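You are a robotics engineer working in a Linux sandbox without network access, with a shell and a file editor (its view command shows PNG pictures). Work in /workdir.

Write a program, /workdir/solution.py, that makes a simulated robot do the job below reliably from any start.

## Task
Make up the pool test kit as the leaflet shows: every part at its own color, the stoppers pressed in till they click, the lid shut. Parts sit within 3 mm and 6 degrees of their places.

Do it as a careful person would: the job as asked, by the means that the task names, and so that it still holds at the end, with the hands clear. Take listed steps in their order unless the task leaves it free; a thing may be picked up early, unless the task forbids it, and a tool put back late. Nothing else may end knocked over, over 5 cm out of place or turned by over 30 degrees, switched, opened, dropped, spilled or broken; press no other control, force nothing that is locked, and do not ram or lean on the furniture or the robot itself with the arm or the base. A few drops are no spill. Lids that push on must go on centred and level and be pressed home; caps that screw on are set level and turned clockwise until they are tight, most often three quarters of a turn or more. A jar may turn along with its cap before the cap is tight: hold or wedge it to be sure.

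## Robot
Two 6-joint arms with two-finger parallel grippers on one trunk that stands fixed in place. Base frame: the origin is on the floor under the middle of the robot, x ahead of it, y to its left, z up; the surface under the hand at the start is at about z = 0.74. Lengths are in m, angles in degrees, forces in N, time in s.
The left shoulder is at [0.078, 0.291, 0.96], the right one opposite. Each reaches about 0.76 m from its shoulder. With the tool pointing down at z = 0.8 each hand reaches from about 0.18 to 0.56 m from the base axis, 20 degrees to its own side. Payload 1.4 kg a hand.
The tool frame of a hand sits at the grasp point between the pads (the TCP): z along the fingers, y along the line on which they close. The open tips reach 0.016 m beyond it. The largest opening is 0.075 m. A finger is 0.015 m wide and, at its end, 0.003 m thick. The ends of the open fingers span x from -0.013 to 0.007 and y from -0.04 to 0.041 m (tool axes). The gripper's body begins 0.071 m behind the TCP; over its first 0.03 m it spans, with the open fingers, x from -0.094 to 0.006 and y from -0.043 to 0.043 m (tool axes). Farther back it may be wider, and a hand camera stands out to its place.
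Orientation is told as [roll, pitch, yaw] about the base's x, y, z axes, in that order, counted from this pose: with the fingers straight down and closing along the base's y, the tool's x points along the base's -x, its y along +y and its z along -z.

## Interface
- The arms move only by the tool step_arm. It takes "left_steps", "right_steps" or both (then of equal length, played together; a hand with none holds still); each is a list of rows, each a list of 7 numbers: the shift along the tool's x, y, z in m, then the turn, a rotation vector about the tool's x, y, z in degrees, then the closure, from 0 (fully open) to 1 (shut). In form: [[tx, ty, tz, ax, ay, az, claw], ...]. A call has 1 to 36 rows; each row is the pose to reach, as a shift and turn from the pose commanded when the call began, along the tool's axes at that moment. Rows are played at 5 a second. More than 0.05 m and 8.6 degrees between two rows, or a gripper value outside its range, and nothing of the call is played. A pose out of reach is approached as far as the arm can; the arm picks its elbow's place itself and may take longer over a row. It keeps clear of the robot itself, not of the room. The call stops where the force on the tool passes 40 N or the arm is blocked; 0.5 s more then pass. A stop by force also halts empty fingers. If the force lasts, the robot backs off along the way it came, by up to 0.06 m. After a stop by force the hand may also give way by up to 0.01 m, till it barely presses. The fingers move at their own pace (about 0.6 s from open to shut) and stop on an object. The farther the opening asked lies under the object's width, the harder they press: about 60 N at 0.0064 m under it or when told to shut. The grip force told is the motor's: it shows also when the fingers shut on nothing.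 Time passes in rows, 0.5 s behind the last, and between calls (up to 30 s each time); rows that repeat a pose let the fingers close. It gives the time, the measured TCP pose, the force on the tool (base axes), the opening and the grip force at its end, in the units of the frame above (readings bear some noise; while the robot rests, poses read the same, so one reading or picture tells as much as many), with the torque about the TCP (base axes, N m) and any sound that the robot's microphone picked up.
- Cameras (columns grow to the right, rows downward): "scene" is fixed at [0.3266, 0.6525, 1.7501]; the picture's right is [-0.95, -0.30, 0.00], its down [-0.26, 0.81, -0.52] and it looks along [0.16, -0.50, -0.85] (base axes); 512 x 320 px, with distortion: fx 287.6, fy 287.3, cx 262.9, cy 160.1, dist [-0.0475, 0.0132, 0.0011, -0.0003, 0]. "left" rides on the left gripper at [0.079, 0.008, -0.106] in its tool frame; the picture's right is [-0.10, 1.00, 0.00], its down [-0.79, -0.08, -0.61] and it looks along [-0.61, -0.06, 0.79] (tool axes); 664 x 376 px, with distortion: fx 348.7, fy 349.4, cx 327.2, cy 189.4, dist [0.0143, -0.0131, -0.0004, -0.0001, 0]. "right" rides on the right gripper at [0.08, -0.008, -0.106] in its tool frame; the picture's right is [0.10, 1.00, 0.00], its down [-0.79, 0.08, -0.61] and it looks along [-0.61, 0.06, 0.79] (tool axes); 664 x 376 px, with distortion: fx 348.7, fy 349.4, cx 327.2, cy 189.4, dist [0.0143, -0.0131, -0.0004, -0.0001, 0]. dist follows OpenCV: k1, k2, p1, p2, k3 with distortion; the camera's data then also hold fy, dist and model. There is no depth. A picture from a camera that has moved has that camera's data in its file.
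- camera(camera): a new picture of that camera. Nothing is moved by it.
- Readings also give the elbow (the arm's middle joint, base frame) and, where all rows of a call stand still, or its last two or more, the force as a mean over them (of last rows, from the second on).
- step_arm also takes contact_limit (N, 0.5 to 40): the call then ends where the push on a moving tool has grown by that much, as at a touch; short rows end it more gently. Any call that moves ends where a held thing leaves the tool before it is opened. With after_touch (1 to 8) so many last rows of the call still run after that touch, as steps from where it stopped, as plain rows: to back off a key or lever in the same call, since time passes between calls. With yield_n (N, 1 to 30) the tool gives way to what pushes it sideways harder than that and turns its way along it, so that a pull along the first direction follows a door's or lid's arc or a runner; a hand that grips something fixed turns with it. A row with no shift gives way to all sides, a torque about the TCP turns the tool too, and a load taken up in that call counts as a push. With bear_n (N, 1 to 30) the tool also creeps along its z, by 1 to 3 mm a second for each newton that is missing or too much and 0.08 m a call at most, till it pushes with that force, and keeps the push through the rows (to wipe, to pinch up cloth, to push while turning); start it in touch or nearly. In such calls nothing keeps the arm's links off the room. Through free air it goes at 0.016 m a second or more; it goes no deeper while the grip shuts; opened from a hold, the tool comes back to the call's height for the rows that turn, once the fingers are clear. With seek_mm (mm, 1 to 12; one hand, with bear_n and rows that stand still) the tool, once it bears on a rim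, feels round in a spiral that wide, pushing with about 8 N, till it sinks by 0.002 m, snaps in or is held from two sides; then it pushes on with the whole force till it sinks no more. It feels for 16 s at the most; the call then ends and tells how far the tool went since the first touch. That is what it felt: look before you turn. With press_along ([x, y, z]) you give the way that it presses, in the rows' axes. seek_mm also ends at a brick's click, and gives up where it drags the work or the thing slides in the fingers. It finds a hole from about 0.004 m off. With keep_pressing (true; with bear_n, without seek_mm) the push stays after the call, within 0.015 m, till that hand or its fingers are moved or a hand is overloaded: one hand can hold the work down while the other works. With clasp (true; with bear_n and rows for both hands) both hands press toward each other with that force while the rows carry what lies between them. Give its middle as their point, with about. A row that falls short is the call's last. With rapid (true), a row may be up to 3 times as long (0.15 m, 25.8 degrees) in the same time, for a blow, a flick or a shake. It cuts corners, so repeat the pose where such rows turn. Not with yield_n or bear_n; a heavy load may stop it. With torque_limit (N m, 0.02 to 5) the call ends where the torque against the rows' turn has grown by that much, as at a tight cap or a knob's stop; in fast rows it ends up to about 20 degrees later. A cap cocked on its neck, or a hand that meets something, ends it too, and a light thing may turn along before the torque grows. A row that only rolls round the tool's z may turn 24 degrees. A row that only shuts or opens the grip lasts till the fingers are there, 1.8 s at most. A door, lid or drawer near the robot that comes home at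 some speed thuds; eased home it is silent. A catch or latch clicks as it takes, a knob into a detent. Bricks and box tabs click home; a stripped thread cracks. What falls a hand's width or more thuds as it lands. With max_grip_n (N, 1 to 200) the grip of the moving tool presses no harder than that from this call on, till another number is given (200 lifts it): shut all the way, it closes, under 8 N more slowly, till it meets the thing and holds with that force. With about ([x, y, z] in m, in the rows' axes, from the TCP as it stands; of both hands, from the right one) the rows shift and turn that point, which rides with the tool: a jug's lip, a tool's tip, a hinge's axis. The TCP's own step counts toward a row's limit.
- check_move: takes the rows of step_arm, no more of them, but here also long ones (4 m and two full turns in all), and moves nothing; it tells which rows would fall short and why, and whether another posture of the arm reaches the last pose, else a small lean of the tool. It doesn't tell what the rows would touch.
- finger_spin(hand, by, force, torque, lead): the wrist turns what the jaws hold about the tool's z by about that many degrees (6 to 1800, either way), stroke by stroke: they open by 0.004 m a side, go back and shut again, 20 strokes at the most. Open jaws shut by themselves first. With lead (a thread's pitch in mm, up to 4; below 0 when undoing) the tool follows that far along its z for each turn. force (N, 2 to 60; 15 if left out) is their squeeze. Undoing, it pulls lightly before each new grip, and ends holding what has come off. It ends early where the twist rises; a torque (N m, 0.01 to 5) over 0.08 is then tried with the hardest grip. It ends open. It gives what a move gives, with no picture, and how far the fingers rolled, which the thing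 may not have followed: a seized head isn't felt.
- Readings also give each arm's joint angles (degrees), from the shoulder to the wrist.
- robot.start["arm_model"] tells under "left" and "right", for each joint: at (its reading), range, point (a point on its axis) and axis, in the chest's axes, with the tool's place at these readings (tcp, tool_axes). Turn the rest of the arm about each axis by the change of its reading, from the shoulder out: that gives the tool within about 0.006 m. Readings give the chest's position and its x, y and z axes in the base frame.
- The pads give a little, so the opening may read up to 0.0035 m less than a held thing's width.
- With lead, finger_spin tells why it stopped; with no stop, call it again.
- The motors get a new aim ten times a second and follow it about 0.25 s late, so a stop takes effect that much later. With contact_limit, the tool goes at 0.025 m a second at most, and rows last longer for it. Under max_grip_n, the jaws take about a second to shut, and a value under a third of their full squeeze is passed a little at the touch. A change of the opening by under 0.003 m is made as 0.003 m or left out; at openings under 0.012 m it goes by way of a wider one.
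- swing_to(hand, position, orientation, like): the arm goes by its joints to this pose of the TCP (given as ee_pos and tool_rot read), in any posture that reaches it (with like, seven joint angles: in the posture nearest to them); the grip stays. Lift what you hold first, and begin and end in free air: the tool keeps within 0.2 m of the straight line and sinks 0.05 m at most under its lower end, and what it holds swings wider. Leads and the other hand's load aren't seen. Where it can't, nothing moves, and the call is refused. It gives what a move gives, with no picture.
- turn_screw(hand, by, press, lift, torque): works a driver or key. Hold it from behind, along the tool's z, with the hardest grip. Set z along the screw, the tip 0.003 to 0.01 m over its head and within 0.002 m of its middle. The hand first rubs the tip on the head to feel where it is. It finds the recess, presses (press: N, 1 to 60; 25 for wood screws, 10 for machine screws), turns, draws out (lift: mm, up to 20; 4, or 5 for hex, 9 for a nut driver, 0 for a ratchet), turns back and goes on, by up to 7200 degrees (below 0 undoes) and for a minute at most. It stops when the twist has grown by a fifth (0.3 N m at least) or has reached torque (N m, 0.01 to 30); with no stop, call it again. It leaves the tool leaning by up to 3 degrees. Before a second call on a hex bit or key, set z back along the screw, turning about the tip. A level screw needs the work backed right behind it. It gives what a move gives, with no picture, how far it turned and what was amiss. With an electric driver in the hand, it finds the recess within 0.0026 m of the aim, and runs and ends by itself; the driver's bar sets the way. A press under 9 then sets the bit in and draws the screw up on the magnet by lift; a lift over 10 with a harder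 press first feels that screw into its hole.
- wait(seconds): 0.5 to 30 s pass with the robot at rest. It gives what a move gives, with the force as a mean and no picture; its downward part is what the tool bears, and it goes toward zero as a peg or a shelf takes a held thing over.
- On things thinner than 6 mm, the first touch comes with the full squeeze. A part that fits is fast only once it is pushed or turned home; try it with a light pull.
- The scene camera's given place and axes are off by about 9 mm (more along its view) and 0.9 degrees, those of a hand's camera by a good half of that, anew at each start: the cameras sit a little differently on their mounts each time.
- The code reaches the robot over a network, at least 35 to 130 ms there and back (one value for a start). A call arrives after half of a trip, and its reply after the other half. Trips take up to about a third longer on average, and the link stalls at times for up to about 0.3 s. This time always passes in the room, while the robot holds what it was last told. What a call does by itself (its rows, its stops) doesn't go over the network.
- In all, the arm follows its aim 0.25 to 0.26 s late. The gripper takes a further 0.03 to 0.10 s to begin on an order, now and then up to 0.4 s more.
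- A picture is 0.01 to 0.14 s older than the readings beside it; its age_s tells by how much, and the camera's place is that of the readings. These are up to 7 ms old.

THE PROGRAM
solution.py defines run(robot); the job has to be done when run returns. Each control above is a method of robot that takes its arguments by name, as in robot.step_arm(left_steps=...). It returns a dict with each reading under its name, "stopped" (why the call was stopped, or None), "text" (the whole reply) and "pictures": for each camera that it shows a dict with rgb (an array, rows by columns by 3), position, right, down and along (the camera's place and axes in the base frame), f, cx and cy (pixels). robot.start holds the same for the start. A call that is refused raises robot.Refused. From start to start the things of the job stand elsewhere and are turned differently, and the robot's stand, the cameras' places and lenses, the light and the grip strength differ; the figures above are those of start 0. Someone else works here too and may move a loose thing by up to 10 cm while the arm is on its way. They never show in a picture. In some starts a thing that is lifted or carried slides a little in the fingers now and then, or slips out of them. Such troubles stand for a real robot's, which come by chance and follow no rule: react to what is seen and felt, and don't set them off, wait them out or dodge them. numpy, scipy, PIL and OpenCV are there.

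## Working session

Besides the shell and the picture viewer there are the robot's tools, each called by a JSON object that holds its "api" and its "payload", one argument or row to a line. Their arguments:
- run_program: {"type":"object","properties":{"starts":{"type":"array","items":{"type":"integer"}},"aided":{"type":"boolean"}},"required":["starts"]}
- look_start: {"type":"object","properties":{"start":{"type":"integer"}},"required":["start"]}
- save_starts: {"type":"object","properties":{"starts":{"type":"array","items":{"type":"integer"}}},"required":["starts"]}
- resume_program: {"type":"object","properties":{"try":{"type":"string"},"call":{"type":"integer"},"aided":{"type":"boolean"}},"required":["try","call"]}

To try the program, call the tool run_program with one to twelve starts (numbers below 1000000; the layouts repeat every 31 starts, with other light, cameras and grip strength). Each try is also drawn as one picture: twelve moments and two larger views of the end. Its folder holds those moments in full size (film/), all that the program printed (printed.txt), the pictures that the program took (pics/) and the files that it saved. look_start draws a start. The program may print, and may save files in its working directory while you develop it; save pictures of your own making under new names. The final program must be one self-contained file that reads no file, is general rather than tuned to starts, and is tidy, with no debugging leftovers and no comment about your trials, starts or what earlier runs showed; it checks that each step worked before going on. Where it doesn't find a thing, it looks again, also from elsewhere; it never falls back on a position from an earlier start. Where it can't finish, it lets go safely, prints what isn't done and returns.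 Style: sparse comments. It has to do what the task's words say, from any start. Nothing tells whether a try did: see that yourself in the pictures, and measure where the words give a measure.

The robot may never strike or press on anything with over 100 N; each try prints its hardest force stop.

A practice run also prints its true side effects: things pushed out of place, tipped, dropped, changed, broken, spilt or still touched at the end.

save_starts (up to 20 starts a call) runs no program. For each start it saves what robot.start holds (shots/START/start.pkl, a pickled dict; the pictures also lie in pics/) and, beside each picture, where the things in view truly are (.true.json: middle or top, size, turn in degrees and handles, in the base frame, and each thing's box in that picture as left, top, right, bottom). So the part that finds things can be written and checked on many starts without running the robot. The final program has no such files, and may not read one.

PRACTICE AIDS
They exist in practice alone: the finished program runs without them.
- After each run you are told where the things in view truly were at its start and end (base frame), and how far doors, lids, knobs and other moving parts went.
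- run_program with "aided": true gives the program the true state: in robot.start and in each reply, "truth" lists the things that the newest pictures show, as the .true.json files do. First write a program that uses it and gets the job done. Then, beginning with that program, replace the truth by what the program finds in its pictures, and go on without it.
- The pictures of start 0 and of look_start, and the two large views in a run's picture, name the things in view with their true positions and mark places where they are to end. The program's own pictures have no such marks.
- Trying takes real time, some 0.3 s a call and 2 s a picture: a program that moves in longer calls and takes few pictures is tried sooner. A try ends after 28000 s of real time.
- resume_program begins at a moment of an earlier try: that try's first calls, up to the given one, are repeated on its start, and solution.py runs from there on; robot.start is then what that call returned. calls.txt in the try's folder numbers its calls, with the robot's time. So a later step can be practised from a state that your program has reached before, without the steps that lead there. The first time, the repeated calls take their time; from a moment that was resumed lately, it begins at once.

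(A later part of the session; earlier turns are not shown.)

```bash
cd /workdir && cat src/a_base.py src/b_vision.py
```

```text
"""Makes up the pool test kit in the leaflet's order and shuts its lid.

Both arms first calibrate themselves on the case's colour rings. Each part is then found
with the hand cameras, measured in the fingers, felt into its place and checked there.
Lengths are in metres unless marked mm; the world frame is level, with the table at TABLE.
"""
import copy
import functools
import itertools

import cv2
import numpy as np
from scipy.optimize import least_squares
from scipy.spatial.transform import Rotation

MM = 0.001
TABLE = 0.74
UP = np.array([0.0, 0.0, 1.0])
rad = np.radians


class Trouble(Exception):
    """A step did not work out and may be tried again."""


class Stuck(Exception):
    """The job cannot go on."""


# ---------------------------------------------------------------- poses

def pose(rotation=np.eye(3), position=(0, 0, 0)):
    matrix = np.zeros(np.broadcast_shapes(np.shape(rotation)[:-2], np.shape(position)[:-1]) + (4, 4))
    matrix[..., :3, :3], matrix[..., :3, 3], matrix[..., 3, 3] = rotation, position, 1
    return matrix


def turn(vector):
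    return cv2.Rodrigues(np.array(vector, float))[0]


def step(six):
    return pose(turn(six[3:]), six[:3])


def six_of(matrix):
    return np.r_[matrix[:3, 3], Rotation.from_matrix(matrix[:3, :3]).as_rotvec()]


def shift(x=0.0, y=0.0, z=0.0):
    return pose(position=(x, y, z))


def standing(x, y, yaw=0.0, z=TABLE):
    return pose(turn([0, 0, yaw]), (x, y, z))


def inv(matrix):
    return np.linalg.inv(matrix)


def apply(matrix, points):
    return points @ np.swapaxes(matrix[..., :3, :3], -1, -2) + (
        matrix[:3, 3] if matrix.ndim == 2 else matrix[..., None, :3, 3])


def unit(vectors):
    return vectors / (np.linalg.norm(vectors, axis=-1, keepdims=True) + 1e-12)


def yaw_of(matrix):
    return np.arctan2(matrix[1, 0], matrix[0, 0])


def lean_of(matrix):
    return np.arccos(np.clip(matrix[2, 2], -1, 1))


def tool_axes(yaw, tilt, roll=0.0):
    """Fingers pointing down, then tilted forward, with the camera behind them."""
    angles = np.stack(np.broadcast_arrays(yaw, np.negative(tilt), roll), -1)
    return Rotation.from_euler('ZYX', angles).as_matrix() * [-1, 1, -1]


# ---------------------------------------------------------------- solids

FAR = 0.03


def solid(frame, low, high, rounded=False):
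    """A box between two corners in `frame`, or the upright cylinder within it."""
    low, high = np.array(low, float), np.array(high, float)
    half = (high - low) / 2
    return frame @ shift(*(low + high) / 2), half, min(half[:2]) if rounded else 0.0


def clearance(points, radii, solids):
    """The least gap (FAR at most) between each set of spheres and the solids."""
    flat = points.reshape(-1, 3).astype(np.float32)
    radii = np.broadcast_to(radii, points.shape[:-1]).ravel()
    gaps = np.full(len(flat), FAR)
    columns, reach = np.ascontiguousarray(flat.T), FAR + radii.max(initial=0)
    for frame, half, rounding in solids:
        extent = abs(frame[:3, :3]) @ half + reach
        near = np.flatnonzero(abs(columns[2] - frame[2, 3]) < extent[2])
        for axis in (1, 0):
            near = near[abs(columns[axis, near] - frame[axis, 3]) < extent[axis]]
        if len(near):
            x, y, z = (abs((flat[near] - frame[:3, 3]) @ frame[:3, :3]) - half + [rounding, rounding, 0]).T
            side = np.hypot(np.maximum(x, 0), np.maximum(y, 0)) + np.minimum(np.maximum(x, y), 0) - rounding
            distance = np.hypot(np.maximum(side, 0), np.maximum(z, 0)) + np.minimum(np.maximum(side, z), 0)
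            gaps[near] = np.minimum(gaps[near], distance - radii[near])
    return gaps.reshape(points.shape[:-1]).min(-1)


def unhidden(eyes, points, solids):
    """Which points no solid hides from the eyes."""
    shown = np.ones(np.broadcast_shapes(eyes.shape, points.shape)[:-1], bool)
    for frame, half, rounding in solids:
        start = (eyes - frame[:3, 3]) @ frame[:3, :3]
        way = (points - eyes) @ frame[:3, :3] + 1e-9
        bound = np.sign(way) * (half - [0.1 * rounding, 0.1 * rounding, 0])
        enter, leave = ((-bound - start) / way).max(-1), ((bound - start) / way).min(-1)
        shown &= (enter > leave) | (leave < 0) | (enter > 0.99)
    return shown


# ---------------------------------------------------------------- arm kinematics

UPPER_ARM, FOREARM, FOREARM_RISE, WRIST, HAND, HAND_OFFSET = 0.264, 0.245, 0.06, 0.074, 0.1663, 0.044
JOINT_LOW = rad([-140, -88, -88, -88, -88, -118])
JOINT_HIGH = rad([140, 118, 85, 88, 88, 118])


def shoulder(side):
    return np.array([0.06, 0.3 * side, 0.96])


def forward(side, joints):
    """Tool poses, and the places of the shoulder, elbow and the two wrist joints."""
    q = np.asarray(joints)[..., None]
    s, c = np.sin(q[..., 0, :]), np.cos(q[..., 0, :])
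    out, across = np.concatenate([c, s, 0 * c], -1), np.concatenate([-s, c, 0 * c], -1)
    a2 = q[..., 1, :]
    a3 = a2 + q[..., 2, :]
    a4 = a3 + q[..., 3, :]

    def ahead(angle):
        return np.cos(angle) * out - np.sin(angle) * UP

    def above(angle):
        return np.sin(angle) * out + np.cos(angle) * UP

    root = shoulder(side) + 0.02 * out
    elbow = root + UPPER_ARM * above(a2)
    bend = elbow + FOREARM * ahead(a3) + FOREARM_RISE * above(a3)
    wrist = bend + WRIST * ahead(a4)
    s5, c5, s6, c6 = np.sin(q[..., 4, :]), np.cos(q[..., 4, :]), np.sin(q[..., 5, :]), np.cos(q[..., 5, :])
    z = c5 * ahead(a4) + s5 * across
    level = c5 * across - s5 * ahead(a4)
    x, y = s6 * level - c6 * above(a4), c6 * level + s6 * above(a4)
    tool = np.zeros(q.shape[:-2] + (4, 4))
    tool[..., :3, :] = np.stack([x, y, z, wrist + HAND * z + HAND_OFFSET * x], -1)
    tool[..., 3, 3] = 1
    return tool, np.stack([root, elbow, bend, wrist], -2)


def inverse(side, tool):
    """Joint angles for tool poses; NaN where there are none."""
    x, y, z = tool[..., :3, 0], tool[..., :3, 1], tool[..., :3, 2]
    w = tool[..., :3, 3] - HAND * z - HAND_OFFSET * x - shoulder(side)
    q1 = np.arctan2(w[..., 1], w[..., 0])
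    s, c = np.sin(q1), np.cos(q1)
    pitch = np.arctan2(-z[..., 2], z[..., 0] * c + z[..., 1] * s)
    q5 = np.arcsin(np.clip(z[..., 1] * c - z[..., 0] * s, -1, 1))
    r = np.hypot(w[..., 0], w[..., 1]) - 0.02 - WRIST * np.cos(pitch)
    v = w[..., 2] + WRIST * np.sin(pitch)
    span = np.hypot(r, v)
    cosine = (UPPER_ARM ** 2 + span ** 2 - FOREARM ** 2 - FOREARM_RISE ** 2) / (2 * UPPER_ARM * span)
    q2 = np.arctan2(r, v) - np.arccos(np.where(abs(cosine) < 0.995, cosine, np.nan))
    a3 = np.arctan2(UPPER_ARM * np.cos(q2) - v, r - UPPER_ARM * np.sin(q2)) + np.arctan2(FOREARM_RISE, FOREARM)
    above = np.stack([np.sin(pitch) * c, np.sin(pitch) * s, np.cos(pitch)], -1)
    q6 = np.arctan2((y * above).sum(-1), -(x * above).sum(-1))
    return np.stack([q1, q2, a3 - q2, pitch - a3, q5, q6], -1)


def joint_margin(joints):
    return np.nan_to_num(np.minimum(joints - JOINT_LOW, JOINT_HIGH - joints), nan=-1.0).min(-1)


def gravity_torques(side, joints):
    tool, places = forward(side, joints)
    root, elbow, bend, wrist = np.moveaxis(places, -2, 0)
    centres = [(1.47, (root + elbow) / 2), (0.98, (elbow + bend) / 2), (0.47, wrist),
               (1.0, wrist + 0.06 * tool[..., :3, 2])]
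    across = np.cross(UP, unit(root - shoulder(side)))
    axes = [across, across, across, np.cross(unit(wrist - bend), across)]
    torques = np.zeros(np.shape(joints))
    for k, (axis, place) in enumerate(zip(axes, (root, elbow, bend, wrist))):
        moment = sum(mass * (centre - place) for mass, centre in centres[k:])
        torques[..., k + 1] = (np.cross(moment, -9.81 * UP) * axis).sum(-1)
    return torques


# ---------------------------------------------------------------- the hand's shape

# Cuts through a finger, in mm: height along the tool's z, far edge in x, thickness.
FINGER = np.array([[15.5, -6, 2.5], [0, -19, 5], [-11, -27, 7], [-30, -40, 15], [-48, -56, 23],
                   [-55, -94, 24], [-62, -94, 24]]) * MM
FINGER_FRONT = 5.5 * MM
WIDEST = 0.075


def finger_cut(z):
    return np.interp(-z, -FINGER[:, 0], FINGER[:, 1]), np.interp(-z, -FINGER[:, 0], FINGER[:, 2])


def hand_pieces(gap):
    """The fingers and their rails as convex point sets in the tool frame."""
    pieces = []
    for sign in (1, -1):
        cuts = [[(x, sign * (gap / 2 + y), z) for x in (far, FINGER_FRONT) for y in (0, thick)]
                for z, far, thick in FINGER]
        pieces += [np.array(a + b) for a, b in zip(cuts[:-2], cuts[1:])]
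    half = max(0.05, gap / 2 + 0.025)
    return pieces + [np.array(list(itertools.product((-0.094, 0.007), (-half, half), (-0.061, -0.085))))]


@functools.lru_cache(64)
def hand_spheres(gap):
    """The whole hand as rows of x, y, z and radius in the tool frame."""
    spheres = []
    for z in np.array([15, 9, 2, -6, -14, -23, -33, -44, -55]) * MM:
        far, thick = finger_cut(z)
        radius = thick / 2
        count = int((FINGER_FRONT - far) / max(1.4 * radius, 0.005)) + 1
        for x in np.linspace(far + radius, FINGER_FRONT - radius, count):
            spheres += [(x, sign * (gap / 2 + radius), z, radius) for sign in (1, -1)]
    half = max(0.046, gap / 2 + 0.025) - 0.012
    spheres += [(x, y, -0.073, 0.013) for x in np.linspace(-0.083, -0.005, 5) for y in np.linspace(-half, half, 6)]
    spheres += [(-HAND_OFFSET, 0, z, 0.031) for z in (-0.1, -0.125, -0.15)]
    spheres += [(x, 0, -0.113, 0.007) for x in np.linspace(0, 0.065, 6)]
    return np.array(spheres + [(-0.084, 0, -0.095, 0.018), (0.086, 0, -0.114, 0.02)])


# ---------------------------------------------------------------- pictures

def sample(image, pixels):
    flat = np.clip(np.nan_to_num(pixels.reshape(1, -1, 2)), -9, 9999).astype(np.float32)
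    parts = [cv2.remap(image, flat[:, i:i + 30000], None, cv2.INTER_LINEAR, borderMode=cv2.BORDER_REPLICATE)[0]
             for i in range(0, flat.shape[1], 30000)]
    return np.concatenate(parts or [np.zeros(0, image.dtype)]).reshape(pixels.shape[:-1] + image.shape[2:])


def log_colour(rgb):
    return np.log(np.asarray(rgb, np.float32) + 12)


class Picture:
    """A hand camera's picture; `camera` is its best known pose in the world."""

    def __init__(self, data, arm):
        self.rgb = np.ascontiguousarray(data['rgb'], np.uint8)
        self.focal = np.array([data['f'], data.get('fy', data['f'])])
        self.centre = np.array([data['cx'], data['cy']])
        self.dist = np.array(data.get('dist', np.zeros(5)), float)
        self.size = np.array(self.rgb.shape[1::-1])
        self.arm, self.joints, self.gap = arm, arm.joints, arm.gap
        self.locate()

    def locate(self):
        self.camera = self.arm.tool(self.joints) @ self.arm.lens
        self.hand = np.zeros(self.rgb.shape[:2], np.uint8)
        self.paint(self.hand, hand_pieces(self.gap), self.tool, 4)

    @property
    def tool(self):
        return self.camera @ inv(self.arm.lens)

    @property
    def eye(self):
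        return self.camera[:3, 3]

    def project(self, points, camera=None):
        camera = self.camera if camera is None else camera
        local = (points - camera[:3, 3]) @ camera[:3, :3]
        flat = local[..., :2] / np.maximum(local[..., 2:], 0.005)
        r2 = np.minimum((flat ** 2).sum(-1, keepdims=True), 1.6)
        pixels = flat * (1 + self.dist[0] * r2 + self.dist[1] * r2 ** 2) * self.focal + self.centre
        return np.where(local[..., 2:] > 0, pixels, -999.0)

    def on_plane(self, pixels, height):
        flat = (np.asarray(pixels, float) - self.centre) / self.focal
        r2 = (flat ** 2).sum(-1, keepdims=True)
        flat = flat / (1 + self.dist[0] * r2 + self.dist[1] * r2 ** 2)
        rays = np.concatenate([flat, np.ones_like(r2)], -1) @ self.camera[:3, :3].T
        return self.eye + rays * (height - self.eye[2]) / np.minimum(rays[..., 2:], -1e-3)

    def paint(self, mask, pieces, frame, grow):
        for piece in pieces:
            points = apply(frame, piece)
            points = points[(points - self.eye) @ self.camera[:3, 2] > 0.01]
            if len(points) > 2:
                hull = cv2.convexHull(self.project(points).round().astype(np.int32))
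                cv2.fillConvexPoly(mask, hull, 255)
                if grow:
                    cv2.polylines(mask, [hull], True, 255, 2 * grow)

    def colours(self, pixels):
        return sample(self.rgb, pixels) * self.arm.balance

    def shows(self, pixels, hidden=None):
        inside = ((pixels > 2) & (pixels < self.size - 3)).all(-1)
        return inside & (sample(self.hand if hidden is None else hidden, pixels) < 1)


class Outline:
    """Points on a thing's edges, each with the edge's direction, the way out across it, and its kind."""

    def __init__(self):
        self.rows = []

    def add(self, points, along, outward, kind):
        points = np.atleast_2d(points)
        columns = [np.broadcast_to(np.asarray(c, float), (len(points), 3)) for c in (points, along, outward, kind)]
        self.rows.append(np.stack(columns, 1))

    def line(self, start, end, outward, kind, spacing=0.004):
        start, end = np.array(start, float), np.array(end, float)
        count = max(2, int(np.linalg.norm(end - start) / spacing))
        self.add(start + (np.arange(count)[:, None] + 0.5) / count * (end - start), unit(end - start), outward, kind)

    def circle(self, centre, radius, kind, count=28):
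        angles = np.linspace(0, 2 * np.pi, count, endpoint=False)
        out = np.c_[np.cos(angles), np.sin(angles), 0 * angles]
        self.add(np.array(centre) + radius * out, np.cross(UP, out), out, kind)

    def array(self):
        return np.concatenate(self.rows) if self.rows else np.zeros((0, 4, 3))


def find_edges(picture, frame, outline, reach, hidden, judge):
    """Searches across each edge point; `judge` rates the colour steps met on the way."""
    points = apply(frame, outline[:, 0])
    pixels = picture.project(points)
    along = picture.project(points + 1e-4 * outline[:, 1] @ frame[:3, :3].T) - pixels
    out = picture.project(points + 1e-3 * outline[:, 2] @ frame[:3, :3].T) - pixels
    normals = unit(along[:, ::-1] * [-1, 1])
    breadth = (normals * out).sum(1)
    normals *= np.sign(breadth)[:, None]
    usable = picture.shows(pixels, hidden) & (abs(breadth) > 0.25)
    outline, pixels, normals = outline[usable], pixels[usable], normals[usable]
    if not usable.any():
        return outline, pixels, normals, 0
    offsets = np.arange(-reach - 3, reach + 3.01, 0.25)
    track = pixels[:, None] + normals[:, None] * offsets[:, None]
    colours = picture.colours(track)
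    centres = np.arange(12, len(offsets) - 12)
    rating = judge(log_colour(colours), centres, outline[:, 3])
    best = (rating * np.exp(-0.5 * (offsets[centres] / reach) ** 2)).argmax(1)
    rows = np.arange(len(best))[:, None]
    at = centres[best][:, None]
    window = at + np.arange(-5, 6)
    contrast = unit(colours[rows, at + 4] - colours[rows, at - 4])
    slope = ((colours[rows, window + 2] - colours[rows, window - 2]) * contrast).sum(2)
    slope = np.maximum(slope - 0.5 * slope.max(1, keepdims=True), 0) + 1e-6
    found = (slope * offsets[window]).sum(1) / slope.sum(1)
    good = rating[rows[:, 0], best] > 0.2
    return outline[good], (pixels + normals * found[:, None])[good], normals[good], usable.sum()


def known_step(logs, centres, steps):
    """Rates steps against the change of log colour that each edge should show."""
    axis = steps - 0.6 * steps.mean(1, keepdims=True)
    axis = axis / (axis * steps).sum(1, keepdims=True)
    level = (logs * axis[:, None]).sum(2)
    return np.minimum(level[:, centres + 3] - level[:, centres - 3], 1.5)


class Fit:
    """A thing's pose from its edges, held near a prior pose by `spread` (six sigmas or a covariance)."""

    def __init__(self, picture, prior, spread, outline_at, judge, hidden=None, reaches=(5, 3, 2, 1.5)):
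        spread = np.asarray(spread, float)
        weight = np.diag(spread ** -2) if spread.ndim == 1 else inv(spread)
        self.pose = prior
        for reach in reaches:
            edges, pixels, normals, self.tried = find_edges(
                picture, self.pose, outline_at(self.pose), reach, hidden, judge)
            scale = max(0.45, reach / 3)

            def misses(frame):
                return ((picture.project(apply(frame, edges[:, 0])) - pixels) * normals).sum(1)

            for _ in range(4):
                miss = misses(self.pose)
                slopes = np.stack([(misses(self.pose @ step(d)) - miss) / 1e-5 for d in np.eye(6) * 1e-5], 1)
                trust = 1 / (1 + (miss / scale) ** 2) / (2 * scale) ** 2
                self.information = slopes.T @ (slopes * trust[:, None])
                drift = six_of(inv(prior) @ self.pose)
                self.pose = self.pose @ step(-np.linalg.solve(
                    self.information + weight, slopes.T @ (trust * miss) + weight @ drift))
        self.edges, self.pixels, self.miss = edges, pixels, misses(self.pose)
        self.hits = int((abs(self.miss) < 0.9).sum())
        self.share = self.hits / max(self.tried, 1)
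        self.covariance = inv(self.information + weight)


def best_fit(fits):
    """The first fit that is plainly right, or else the best."""
    best = None
    for fit in fits:
        if best is None or fit.share > best.share:
            best = fit
        if best.share > 0.85:
            break
    return best


WIDE_AND_NARROW = ((8, 4, 2, 1.5), (16, 8, 4, 2, 1.5), (4, 2, 1.5))
```

```bash
cd /workdir && cat src/c_case.py src/d_parts.py
```

```text
# ---------------------------------------------------------------- the case
# Its frame lies on the table under its middle, x toward the hinge.

PLATE, FLOOR, RIM, POCKET_TOP = 0.029, 0.004, 0.0455, 0.023
CASE_HALF = np.array([0.0825, 0.145])
POCKET = np.array([-0.053, 0.0])
HINGE = np.array([0.084, 0.0, 0.0455])
TAB_PINCH, TAB_WIDTH = np.array([-0.179, 0.0, 0.009]), 0.05
LID_LENGTH, LID_DEPTH, LID_OPEN = 0.168, 0.066, rad(110)
PLATE_RGB, CASE_RGB = (212, 217, 230), (45, 70, 140)
# Each well's x, y and its ring's outer radius in mm, and the ring's colour beside PLATE_RGB.
WELLS = {
    'grey': (0, -116, 10.3, (146, 153, 167)), 'teal': (0, -66, 18.65, (82, 161, 173)),
    'purple': (2, -20, 19.35, (132, 98, 187)), 'blue': (2, 26, 19.35, (84, 125, 219)),
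    'green': (2, 72, 19.35, (92, 175, 126)), 'pink': (2, 118, 19.35, (245, 160, 202)),
    'white': (51, -116, 24.35, (235, 235, 240)), 'brown': (51, -66, 24.35, (135, 105, 98)),
    'yellow': (54, -20, 19.35, (240, 210, 100)), 'black': (54, 26, 19.35, (80, 80, 88)),
    'orange': (54, 72, 19.35, (235, 147, 103)), 'red': (54, 118, 19.35, (205, 92, 100))}


def well_centre(name, z=PLATE):
    return np.array([WELLS[name][0] * MM, WELLS[name][1] * MM, z])


def make_case_outline():
    outline = Outline()
    for name, (_, _, radius, rgb) in WELLS.items():
        if name != 'white':
            outline.circle(well_centre(name), radius * MM, log_colour(PLATE_RGB) - log_colour(rgb))
    return outline.array()


CASE_OUTLINE = make_case_outline()


def lid_frame(case, angle):
    """At the hinge, with x running back from the lid's free edge and z out through its top."""
    return case @ pose(turn([0, angle, 0]), HINGE)


def lid_solids(case, angle):
    lid, half = lid_frame(case, angle), CASE_HALF[1]
    return [solid(lid, (-LID_LENGTH, -half, LID_DEPTH - 0.004), (0, half, LID_DEPTH)),
            solid(lid, (-LID_LENGTH, -half, 0), (0, 0.004 - half, LID_DEPTH)),
            solid(lid, (-LID_LENGTH, half - 0.004, 0), (0, half, LID_DEPTH)),
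            solid(lid, (-LID_LENGTH, -half, 0), (0.004 - LID_LENGTH, half, LID_DEPTH)),
            solid(lid, (-0.006, -half, 0), (0, half, LID_DEPTH)),
            solid(lid, (-LID_LENGTH - 0.02, -0.025, -0.004), (-LID_LENGTH, 0.025, 0.013))]


def wall_solids(case):
    x, y = CASE_HALF
    return [solid(case, (-x, -y, 0), (0.003 - x, y, RIM)), solid(case, (x - 0.003, -y, 0), (x, y, RIM)),
            solid(case, (-x, -y, 0), (x, 0.003 - y, RIM)), solid(case, (-x, y - 0.003, 0), (x, y, RIM))]


def case_box(case):
    return solid(case, (*-CASE_HALF, 0), (*CASE_HALF, RIM))


def case_solids(case):
    x, y = CASE_HALF
    return wall_solids(case) + [solid(case, (-0.026, -y, 0), (x, y, PLATE)),
                                solid(case, (-0.073, -0.062, 0), (-0.033, 0.062, POCKET_TOP))]


def fit_case(picture, prior, spread, solids=(), ladders=((5, 3, 2, 1.5),)):
    def outline_at(frame):
        return CASE_OUTLINE[unhidden(picture.eye, apply(frame, CASE_OUTLINE[:, 0]), [*solids, *wall_solids(frame)])]
    return best_fit(Fit(picture, prior, spread, outline_at, known_step, None, reaches) for reaches in ladders)


def annulus(inner, outer, cell):
    size = int(outer / cell) + 2
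    radius = np.hypot(*np.mgrid[-size:size + 1, -size:size + 1]) * cell
    kernel = np.clip((radius - inner) / cell + 0.5, 0, 1) * np.clip((outer - radius) / cell + 0.5, 0, 1)
    return (kernel / kernel.sum()).astype(np.float32)


def ring_candidates(picture, cell=0.002):
    """Places on the plate's plane that look like a coloured ring: well, place (complex) and score."""
    xs, ys = np.arange(0.15, 0.8, cell), np.arange(-0.4, 0.5, cell)
    pixels = picture.project(np.stack(np.broadcast_arrays(xs[:, None], ys[None], TABLE + PLATE), -1))
    seen = ((pixels > 0) & (pixels < picture.size)).all(-1)
    flat = log_colour(picture.colours(pixels)) * seen[..., None]
    scores = dict.fromkeys(('teal', 'purple', 'blue', 'green', 'pink', 'yellow', 'orange', 'red'), 0)
    for scale in (0.88, 1, 1.13):
        hole, ring, around = (cv2.filter2D(flat, -1, annulus(a * scale * MM, b * scale * MM, cell))
                              for a, b in ((-9, 11), (14.5, 18), (20.5, 24)))
        tint = ring - around - (ring - around).mean(2, keepdims=True)
        dark = np.clip((around - hole).mean(2) / 0.7, 0, 1) * seen
        strength = (tint ** 2).sum(2)
        for name in scores:
            wanted = log_colour(WELLS[name][3]) - log_colour(PLATE_RGB)
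            wanted -= wanted.mean()
            match = tint @ unit(wanted)
            match = (match - np.sqrt(np.maximum(strength - match ** 2, 0))) / np.linalg.norm(wanted)
            scores[name] = np.maximum(scores[name], np.minimum(match, 1) * dark).astype(np.float32)
    found = []
    for name, score in scores.items():
        for _ in range(4):
            i, j = np.unravel_index(score.argmax(), score.shape)
            if score[i, j] > 0.15:
                found.append((name, xs[i] + 1j * ys[j], score[i, j]))
            cv2.circle(score, (int(j), int(i)), 11, 0, -1)
    return found


def find_case(picture):
    """Looks for the case anywhere in the picture; gives a Fit or None."""
    found = ring_candidates(picture)
    if len(found) < 4:
        return None
    wells = np.array([well_centre(name) for name, _, _ in found])
    model = wells @ [1, 1j, 0]
    seen, score = np.array([f[1] for f in found]), np.array([f[2] for f in found])
    best, chosen = 0, np.zeros(0)
    for a, b in itertools.combinations(range(len(found)), 2):
        factor = (seen[a] - seen[b]) / (model[a] - model[b] or 1e-9)
        if 0.75 < abs(factor) < 1.3 and abs(np.angle(factor)) < 1.2:
            miss = abs(seen[a] + factor * (model - model[a]) - seen)
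            total = (score * (1 - miss / 0.018))[miss < 0.009].sum()
            if total > best:
                best, chosen = total, miss < 0.009
    if chosen.sum() < 4:
        return None
    factor, origin = np.polyfit(model[chosen], seen[chosen], 1)
    guess = standing(origin.real, origin.imag, np.angle(factor))
    pixels = picture.project(np.c_[seen.real, seen.imag, 0 * score + TABLE + PLATE][chosen])
    spread = np.r_[[0.03] * 3, [0.08] * 3]
    change = least_squares(lambda v: np.r_[
        (picture.project(apply(guess @ step(v), wells[chosen])) - pixels).ravel(), v / spread], np.zeros(6)).x
    fit = fit_case(picture, guess @ step(change), spread)
    return fit if fit.hits > 70 and fit.share > 0.55 else None


# ---------------------------------------------------------------- the parts

# Each paint's log red and log blue over green, and its usual log brightness, with the plate as white.
PAINTS = {
    'black': (0.04, -0.03, 3.85), 'blue': (-0.43, 0.55, 5.0), 'brown': (0.4, -0.38, 4.6),
    'green': (-0.72, -0.53, 4.9), 'orange': (0.64, -0.85, 5.25), 'pink': (0.56, 0.19, 5.25),
    'purple': (0.39, 0.66, 4.95), 'red': (1.05, -0.1, 5.15), 'yellow': (0.19, -1.25, 5.25),
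    'teal': (-0.79, -0.02, 4.9), 'grey': (0.04, -0.04, 4.75), 'white': (0.03, -0.04, 5.25),
    'clear': (-0.01, -0.03, 5.25), 'glaring red': (0.42, 0.0, 5.6), 'glaring yellow': (0.05, -0.4, 5.8)}


def likeness(logs, paint):
    paint = np.asarray(paint, np.float32)
    u, v = logs[..., 0] - logs[..., 1], logs[..., 2] - logs[..., 1]
    depth = np.hypot(paint[..., 0], paint[..., 1])
    share = np.clip((u * paint[..., 0] + v * paint[..., 1]) / depth ** 2, 0.6, 1.12)
    tint = ((u - share * paint[..., 0]) ** 2 + (v - share * paint[..., 1]) ** 2) / (0.06 + 0.06 * depth) ** 2
    brightest = np.maximum(np.maximum(logs[..., 0], logs[..., 1]), logs[..., 2])
    light = np.maximum(abs(brightest - paint[..., 2]) - 0.4 - np.minimum(depth, 0.7) / 2, 0) / 0.2
    return np.exp(-0.5 * (tint + light ** 2))


def edge_rating(inside, outside, contrast, paints):
    telling = np.clip(np.hypot(paints[..., 0], paints[..., 1]) / 0.4, 0.2, 0.9)
    return likeness(inside, paints) * (1 - telling * likeness(outside, paints)) * contrast / (contrast + 0.15)


def paint_edge(logs, centres, paints):
    """Rates steps at which an edge's own paint gives way to anything else."""
    contrast = np.linalg.norm(logs[:, centres + 3] - logs[:, centres - 3], axis=2)
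    return edge_rating(logs[:, centres - 6], logs[:, centres + 6], contrast, paints[:, None])


class Part:
    """A loose part; its frame lies in the middle of its underside, z up."""

    round, stands, clicks = True, True, False
    foot, squeeze = 0.0, 40
    skews, glares = (), (False,)
    # How far above its seat it may be let go, and the cost of that.
    drops = ((0.0, 0), (0.011, 2.5))

    def __init__(self, name):
        self.name, self.pose = name, None
        self.lost, self.sought, self.placed = True, False, False
        self.host = self.seat = None

    def stances(self, spacing=10):
        """The ways it can rest on the table."""
        yaws = rad(np.arange(0, 360, spacing))
        upright = [standing(0, 0, yaw, self.foot) for yaw in ([0] if self.round else yaws)]
        lying = [standing(0, 0, yaw, self.half[1]) @ pose(turn([roll, 0, 0])) @ shift(z=-self.height / 2)
                 for yaw in yaws for roll in rad([90] if self.round else [90, -90])]
        return upright, lying


class Turned(Part):
    """A round part made of sections: bottom, top, bottom radius and top radius in mm, and paint."""

    def __init__(self, name, sections, holds):
        super().__init__(name)
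        self.holds = [(0, (0, 0, height * MM), width * MM, cost) for height, width, cost in holds]
        self.sections = [(*np.array(section[:4]) * MM, section[4]) for section in sections]
        self.height = self.sections[-1][1]
        self.half = np.full(2, max(section[2] for section in self.sections))
        painted = [s for s in self.sections if s[4] not in (None, 'clear') and s[1] - s[0] > 0.005]
        self.probes = [(0.6 * (s[2] + s[3]) / 2 * np.array([x, y, 0]) + (s[0] + s[1]) / 2 * UP, s[4])
                       for s in painted for x, y in ((1, 0), (0, 1), (-1, 0), (0, -1))]

    def solids(self, frame):
        return [solid(frame, (-r0, -r0, z0), (r0, r0, z1), True) for z0, z1, r0, _, _ in self.sections]

    def spheres(self):
        return np.array([(0, 0, z, r0) for z0, z1, r0, _, _ in self.sections
                         for z in np.arange(max(z0, r0), min(z1, self.height - 0.6 * r0), 0.6 * r0)]
                        + [(0, 0, self.height / 2, self.half[0])])

    def outline(self, eye, spacing, glare):
        outline, distance, bearing = Outline(), np.hypot(*eye[:2]) + 1e-6, np.arctan2(eye[1], eye[0])

        def ring(angles):
            return np.c_[np.cos(bearing + angles), np.sin(bearing + angles), 0 * angles]

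        for k, (z0, z1, r0, r1, paint) in enumerate(self.sections):
            if paint is None:
                continue
            slope = (r1 - r0) / (z1 - z0)
            limit = np.arccos(np.clip((r0 + slope * (eye[2] - z0)) / distance, -1, 1))
            if 0.3 < limit < 2.8:
                for out in ring(np.array([limit, -limit])):
                    outline.line(r0 * out + z0 * UP, r1 * out + z1 * UP, out, PAINTS[paint], spacing)
            count = int(2 * np.pi * r0 / spacing / 1.5)
            angles = (np.arange(count) + 0.5) / count * 2 * np.pi - np.pi
            for z, radius, way, beside in ((z0, r0, -1, k - 1), (z1, r1, 1, k + 1)):
                other = self.sections[beside] if 0 <= beside < len(self.sections) else None
                joined = other is not None and other[2 + (way < 0)] > radius - 0.0015
                if way * (eye[2] - z) > 0 and not joined:
                    out = ring(angles[abs(angles) > limit + 0.1])
                    outline.add(radius * out + z * UP, np.cross(UP, out), out, PAINTS[paint])
                elif not (joined and (other[4] == paint or paint == 'clear')):
                    out = ring(angles[abs(angles) < limit - 0.25])
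                    outline.add(radius * out + z * UP, np.cross(UP, out), way * UP, PAINTS[paint])
        rows = outline.array()
        wider = [solid(np.eye(4), (-s[2], -s[2], s[0]), (s[2], s[2], s[1]), True) for s in self.sections]
        shown = np.ones(len(rows), bool)
        for piece, section in zip(wider, self.sections):
            narrower = np.hypot(*rows[:, 0, :2].T) < section[2] - 0.002
            beyond = (rows[:, 0, 2] - section[0]) * (eye[2] - section[0]) < 1e-9
            shown &= ~(narrower & beyond) | unhidden(eye, rows[:, 0], [piece])
        return rows[shown]


def rectangle(outline, middle, first, second, paint, spacing, sides=(0, 1, 2, 3)):
    """Adds sides of the rectangle middle ± first ± second, in the order +first, -first, +second, -second."""
    middle, first, second = (np.array(v, float) * MM for v in (middle, first, second))
    for side in sides:
        out, along = [(first, second), (-first, second), (second, first), (-second, first)][side]
        outline.line(middle + out - along, middle + out + along, unit(out), PAINTS[paint], spacing)


def box_edges(outline, eye, half, height, paint, spacing):
    """Adds the edges of a box that stand out against what lies behind it."""
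    half, middle = np.r_[half, height / 2], height / 2 * UP
    for a, b in ((0, 1), (0, 2), (1, 2)):
        for sa, sb in itertools.product((1, -1), repeat=2):
            first, second, along = sa * np.eye(3)[a], sb * np.eye(3)[b], np.eye(3)[3 - a - b] * half
            if ((eye - middle) @ first > half[a]) != ((eye - middle) @ second > half[b]):
                point = middle + (first + second) * half
                outline.line(point - along, point + along, unit(first + second), PAINTS[paint], spacing)


class Slide(Part):
    round, foot, height, half = False, 0.006, 0.088, np.array([0.011, 0.002])
    stands, drops = False, ((0.006, 0), (0.014, 1), (0.022, 2), (0.03, 3.5))
    holds = [(yaw, (0, 0, 0.08), 0.004, 0) for yaw in (0, 180)] + [(yaw, (0, 0, 0.08), 0.022, 1) for yaw in (90, -90)]

    def __init__(self, paint):
        super().__init__(f'{paint} slide')
        self.paint = paint
        self.probes = [(np.array([x, 0, z]), paint) for x in (-0.008, 0, 0.008) for z in (0.034, 0.074)]

    def solids(self, frame):
        return [solid(frame, (*-self.half, 0), (*self.half, self.height))]

    def spheres(self):
        radius = max(self.half[1], 0.005)
        return np.array([(x, 0, z, radius) for x in np.linspace(radius - self.half[0], self.half[0] - radius, 7)
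                         for z in np.linspace(radius, self.height - radius, 6)])

    def outline(self, eye, spacing, glare):
        outline = Outline()
        box_edges(outline, eye, self.half, self.height, self.paint, spacing)
        return outline.array()


class Block(Slide):
    """The clear comparator block, its yellow end toward +x."""

    foot, height, half = 0.0, 0.08, np.array([0.056, 0.014])
    stands, drops, skews, glares = True, ((0.0, 0),), (12, -12, 24, -24, 36, -36), (False, True)
    holds = [(yaw, (x, 0, 0.068), 0.028, abs(x) / 0.015) for yaw in (0, 180) for x in (0, -0.02, 0.02, -0.04, 0.04)]

    def __init__(self):
        Part.__init__(self, 'block')
        self.probes = [(np.array([sign * x, y, 0.078]), paint) for sign, paint in ((1, 'yellow'), (-1, 'red'))
                       for x in (0.008, 0.022, 0.036, 0.05) for y in (-0.0125, 0.0125)]

    def outline(self, eye, spacing, glare):
        outline = Outline()
        for (x, paint), y in itertools.product(((29, 'yellow'), (-29, 'red')), (1, -1)):
            side, top = y * eye[1] > self.half[1], eye[2] > self.height
            if side:
                rectangle(outline, (x, 14 * y, 73), (27, 0, 0), (0, 0, 7), paint, spacing,
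                          (0, 1, 3, 2)[:4 - (top and not glare)])
            if top:
                rectangle(outline, (x, 12 * y, 80), (27, 0, 0), (0, 2 * y, 0), 'glaring ' * glare + paint, spacing,
                          (0, 1, 3, 2)[:4 - side])
        return outline.array()


class Rack(Part):
    """The stand, known by the stirrer and the slides that are still in it."""

    round, height, half = False, 0.025, np.array([0.076, 0.021])

    def __init__(self, parts):
        super().__init__('rack')
        self.members = {parts[name]: shift(x, 0, parts[name].foot)
                        for name, x in (('stirrer', 0.05), ('red slide', 0), ('yellow slide', -0.05))}

    @property
    def probes(self):
        return [(apply(place, point), paint) for part, place in self.members.items() for point, paint in part.probes]

    solids = Slide.solids

    def outline(self, eye, spacing, glare):
        rows = np.concatenate([part.outline(eye - place[:3, 3], spacing, glare) + np.outer([1, 0, 0, 0], place[:3, 3])
                               for part, place in self.members.items()])
        return rows[rows[:, 0, 2] > self.height + 0.002]


def bottle(name):
    return Turned(name, [(0, 5.2, 13, 13, None), (5.2, 49, 13.2, 13.2, name), (49, 58.3, 13, 10.4, None),
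                         (58.3, 71, 10.4, 10.4, name), (71, 83, 10.4, 8.45, name), (83, 85, 8.45, 7.2, name)],
                  [(42, 26, 0), (66, 21, 2.5)])


def large_bottle(name):
    if name == 'white':
        body = [(0, 1, 17, 18, name), (1, 64, 18, 18, name), (64, 67, 18, 16, name), (67, 70.7, 16, 12.8, None)]
    else:
        body = [(0, 7, 18, 18, None), (7, 61.4, 18, 18, name), (61.4, 70.7, 18, 12.8, None)]
    return Turned(name, body + [(70.7, 83, 12.8, 12.8, name), (83, 94, 12.8, 10.9, name), (94, 96, 10.9, 9.3, name)],
                  [(49, 36, 0), (78, 26, 2.5)])


def stopper(paint):
    radius = 12.9 if paint == 'teal' else 12
    part = Turned(f'{paint} stopper', [(0, 7.5, radius - 4, radius - 4, paint), (7.5, 20.8, radius, radius, paint),
                                       (20.8, 22, radius, radius - 1.2, paint)], [(20, 2 * radius, 0), (23, 2 * radius, 0.8)])
    part.clicks, part.squeeze, part.drops = True, 60, ((0.0, 0),)
    return part


def make_parts():
    """All parts, in the leaflet's order."""
    stirrer = Turned('stirrer', [(0, 65, 3.8, 3.8, 'grey'), (65, 70, 3.8, 6.8, 'grey'), (70, 91, 6.8, 6.8, 'grey')], [(82, 14, 0)])
    stirrer.foot, stirrer.stands = 0.006, False
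    tube = Turned('tube', [(0, 51.5, 12.5, 12.5, 'clear'), (51.5, 65.3, 12.6, 12.6, 'teal'), (65.3, 75, 12.5, 12.5, 'clear'),
                           (75, 76, 12.3, 12.3, 'white')], [(64, 25, 0)])
    parts = [*map(bottle, ('yellow', 'black', 'orange', 'red')), *map(large_bottle, ('white', 'brown')),
             *map(bottle, ('purple', 'blue', 'green', 'pink')), stirrer, tube, stopper('teal'), Block(),
             Slide('yellow'), Slide('red'), stopper('yellow'), stopper('red')]
    parts = {part.name: part for part in parts}
    for name, part in parts.items():
        well = {'stirrer': 'grey', 'tube': 'teal'}.get(name, name)
        if well in WELLS:
            part.seat, part.depth = shift(*well_centre(well, FLOOR)), PLATE - FLOOR
    block = parts['block']
    block.seat, block.depth = standing(*POCKET, rad(-90), FLOOR), POCKET_TOP - FLOOR
    for name, host, x, z in (('teal stopper', 'tube', 0, 68), ('yellow slide', 'block', 14.5, 8),
                             ('red slide', 'block', -14.5, 8), ('yellow stopper', 'block', 40, 72),
                             ('red stopper', 'block', -40, 72)):
        part = parts[name]
        part.host, part.seat, part.depth = parts[host], shift(x * MM, 0, z * MM), parts[host].height - z * MM
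    return parts


def visible_outline(part, frame, picture, solids, spacing=0.002, glare=False):
    outline = part.outline(apply(inv(frame), picture.eye), spacing, glare)
    return outline[unhidden(picture.eye, apply(frame, outline[:, 0]), solids)]


def fit_part(picture, part, prior, spread, solids=(), ladders=WIDE_AND_NARROW, hidden=None):
    return best_fit(Fit(picture, prior, spread, lambda frame: visible_outline(part, frame, picture, solids, glare=glare),
                        paint_edge, hidden, reaches) for reaches in ladders for glare in part.glares)


def view_quality(picture, part, frame, solids):
    points = apply(frame, np.array([point for point, _ in part.probes]))
    shown = picture.shows(picture.project(points))
    if not shown.any():
        return 0.0
    shown &= unhidden(picture.eye, points, solids)
    return shown.mean() ** 2 * min(0.3 / np.linalg.norm(picture.eye - points[0]), 1.2) ** 2


def edge_scores(picture, part, frame, moves, solids):
    """How well the part's edges show for each of these small moves, and how much this picture counts."""
    outline = visible_outline(part, frame, picture, solids, 0.005)
    points = apply(frame, outline[:, 0])
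    pixels = picture.project(points)
    out = picture.project(points + 1e-3 * outline[:, 2] @ frame[:3, :3].T) - pixels
    normals = unit((picture.project(points + 1e-3 * outline[:, 1] @ frame[:3, :3].T) - pixels)[:, ::-1] * [-1, 1])
    usable = picture.shows(pixels)
    if usable.sum() < 6:
        return np.zeros(len(moves)), 0.0
    distance = np.linalg.norm(picture.eye - frame[:3, 3])
    reach = np.clip(0.002 * picture.focal[0] / distance, 1.5, 5)
    across = (normals * np.sign((normals * out).sum(1, keepdims=True)) * reach)[usable]
    pixels = picture.project(points[usable] + moves[:, None])
    inside, outside = (log_colour(picture.colours(pixels + sign * across)) for sign in (-1, 1))
    rating = edge_rating(inside, outside, np.linalg.norm(outside - inside, axis=-1), outline[usable, 3])
    return rating.mean(1), usable.mean() ** 2 * min(0.3 / distance, 1.5) ** 2


class Search:
    """Finds parts in a stretch of the table from several pictures."""

    CELL = 0.004

    def __init__(self, pictures, low, high, screens):
        self.pictures, self.screens = pictures, screens
        self.xs, self.ys = (np.arange(a, b, self.CELL) for a, b in zip(low, high))
        self.levels, self.votes = {}, {}

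    def level(self, height):
        """For each picture: the cells at this height that it shows, their colours and their weights."""
        if height not in self.levels:
            cells = np.stack(np.broadcast_arrays(self.xs[:, None], self.ys, TABLE + height), -1).reshape(-1, 3)
            self.levels[height] = []
            for picture in self.pictures:
                pixels = picture.project(cells)
                shown = np.flatnonzero(picture.shows(pixels))
                shown = shown[unhidden(picture.eye, cells[shown], self.screens)]
                weight = np.minimum(0.3 / np.linalg.norm(cells[shown] - picture.eye, axis=1), 1) ** 2
                self.levels[height].append((shown.astype(np.int32), picture.colours(pixels[shown]).astype(np.float16),
                                            weight.astype(np.float16)))
        return self.levels[height]

    def vote(self, paint, height):
        key = paint, 0.013 * round(height / 0.013)
        if key not in self.votes:
            total, weights = np.zeros((2, len(self.xs) * len(self.ys)), np.float32)
            for shown, colours, weight in self.level(key[1]):
                total[shown] += weight * likeness(log_colour(colours), PAINTS[paint])
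                weights[shown] += weight
            self.votes[key] = (total / (weights + 0.15)).reshape(len(self.xs), -1)
        return self.votes[key]

    def guesses(self, part, stances, count, taken):
        maps = []
        for stance in stances:
            total = 0
            for point, paint in part.probes:
                x, y, z = apply(stance, point)
                votes = self.vote(paint, z)
                total = total + cv2.warpAffine(votes, np.array([[1, 0, -y / self.CELL], [0, 1, -x / self.CELL]]),
                                               votes.shape[::-1])
            maps.append(total / len(part.probes))
        best, which = np.max(maps, 0), np.argmax(maps, 0)
        best = best - 0.7 * cv2.GaussianBlur(best, (0, 0), 0.03 / self.CELL)
        cells = np.stack(np.broadcast_arrays(self.xs[:, None], self.ys, TABLE + 0.02), -1)
        best[clearance(cells[..., None, :], 0.0, taken) < 0.004] = 0
        for _ in range(count):
            i, j = np.unravel_index(best.argmax(), best.shape)
            if best[i, j] > 0.06:
                yield shift(self.xs[i], self.ys[j], TABLE) @ stances[which[i, j]]
            cv2.circle(best, (int(j), int(i)), 5, 0, -1)

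    def settle(self, part, frame, turning):
        """Moves a guess to where the part's edges show best; gives the score and the pose."""
        middle = apply(frame, part.height / 2 * UP)
        pictures = sorted(self.pictures, key=lambda picture: -view_quality(picture, part, frame, self.screens))[:6]
        for span, swing in ((0.006, 0), (0.003, 5)):
            moves = np.array([(x, y, 0) for x in np.linspace(-span, span, 5) for y in np.linspace(-span, span, 5)])
            results = []
            for angle in rad([0, swing, -swing] if swing and turning else [0]):
                turned = shift(*middle) @ standing(0, 0, angle, 0) @ shift(*-middle) @ frame
                scores, weights = zip(*(edge_scores(p, part, turned, moves, self.screens) for p in pictures))
                scores = np.dot(weights, scores) / (sum(weights) + 0.1)
                results.append((scores.max(), shift(*moves[scores.argmax()]) @ turned))
            score, frame = max(results, key=lambda result: result[0])
        return score, frame

    def confirm(self, part, frame):
        """The share of the part's edges that the best pictures show, and the pose that they agree on."""
        qualities = np.array([view_quality(picture, part, frame, self.screens) for picture in self.pictures])
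        total, information, pull = 0, np.diag(np.r_[[0.01] * 3, [0.1] * 3] ** -2), np.zeros(6)
        for k in np.argsort(-qualities)[:4]:
            if qualities[k] > 0:
                fit = fit_part(self.pictures[k], part, frame, np.r_[[0.004] * 3, [0.03] * 3], self.screens, [(10, 5, 2.5)])
                total += qualities[k] * fit.share
                weight = fit.share ** 2 * inv(inv(fit.information + np.eye(6)) + np.diag(np.r_[[0.003] * 3, [0.02] * 3] ** 2))
                information, pull = information + weight, pull + weight @ six_of(inv(frame) @ fit.pose)
        moved = frame @ step(np.linalg.solve(information, pull)) @ inv(frame)
        middle = apply(frame, part.height / 2 * UP)
        change = standing(*apply(moved, middle)[:2], yaw_of(moved), 0) @ shift(*-middle[:2])
        return total / (np.sort(qualities)[-4:].sum() + 0.05), change @ frame

    def find(self, part, taken, lying=False):
        """The likeliest poses of the part outside the taken solids, each with its share of edges found."""
        count = 40 if part.name in ('white', 'stirrer') else 8
        guesses = self.guesses(part, part.stances()[lying], count, taken)
        settled = sorted((self.settle(part, guess, lying or not part.round) for guess in guesses), key=lambda r: -r[0])
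        results = []
        for score, frame in settled:
            if score > 0.5 * settled[0][0] and len(results) < 5 and all(
                    np.linalg.norm(frame[:3, 3] - other[:3, 3]) > 0.012 for _, other in results):
                results.append(self.confirm(part, frame))
        return sorted(results, key=lambda result: -result[0])
```

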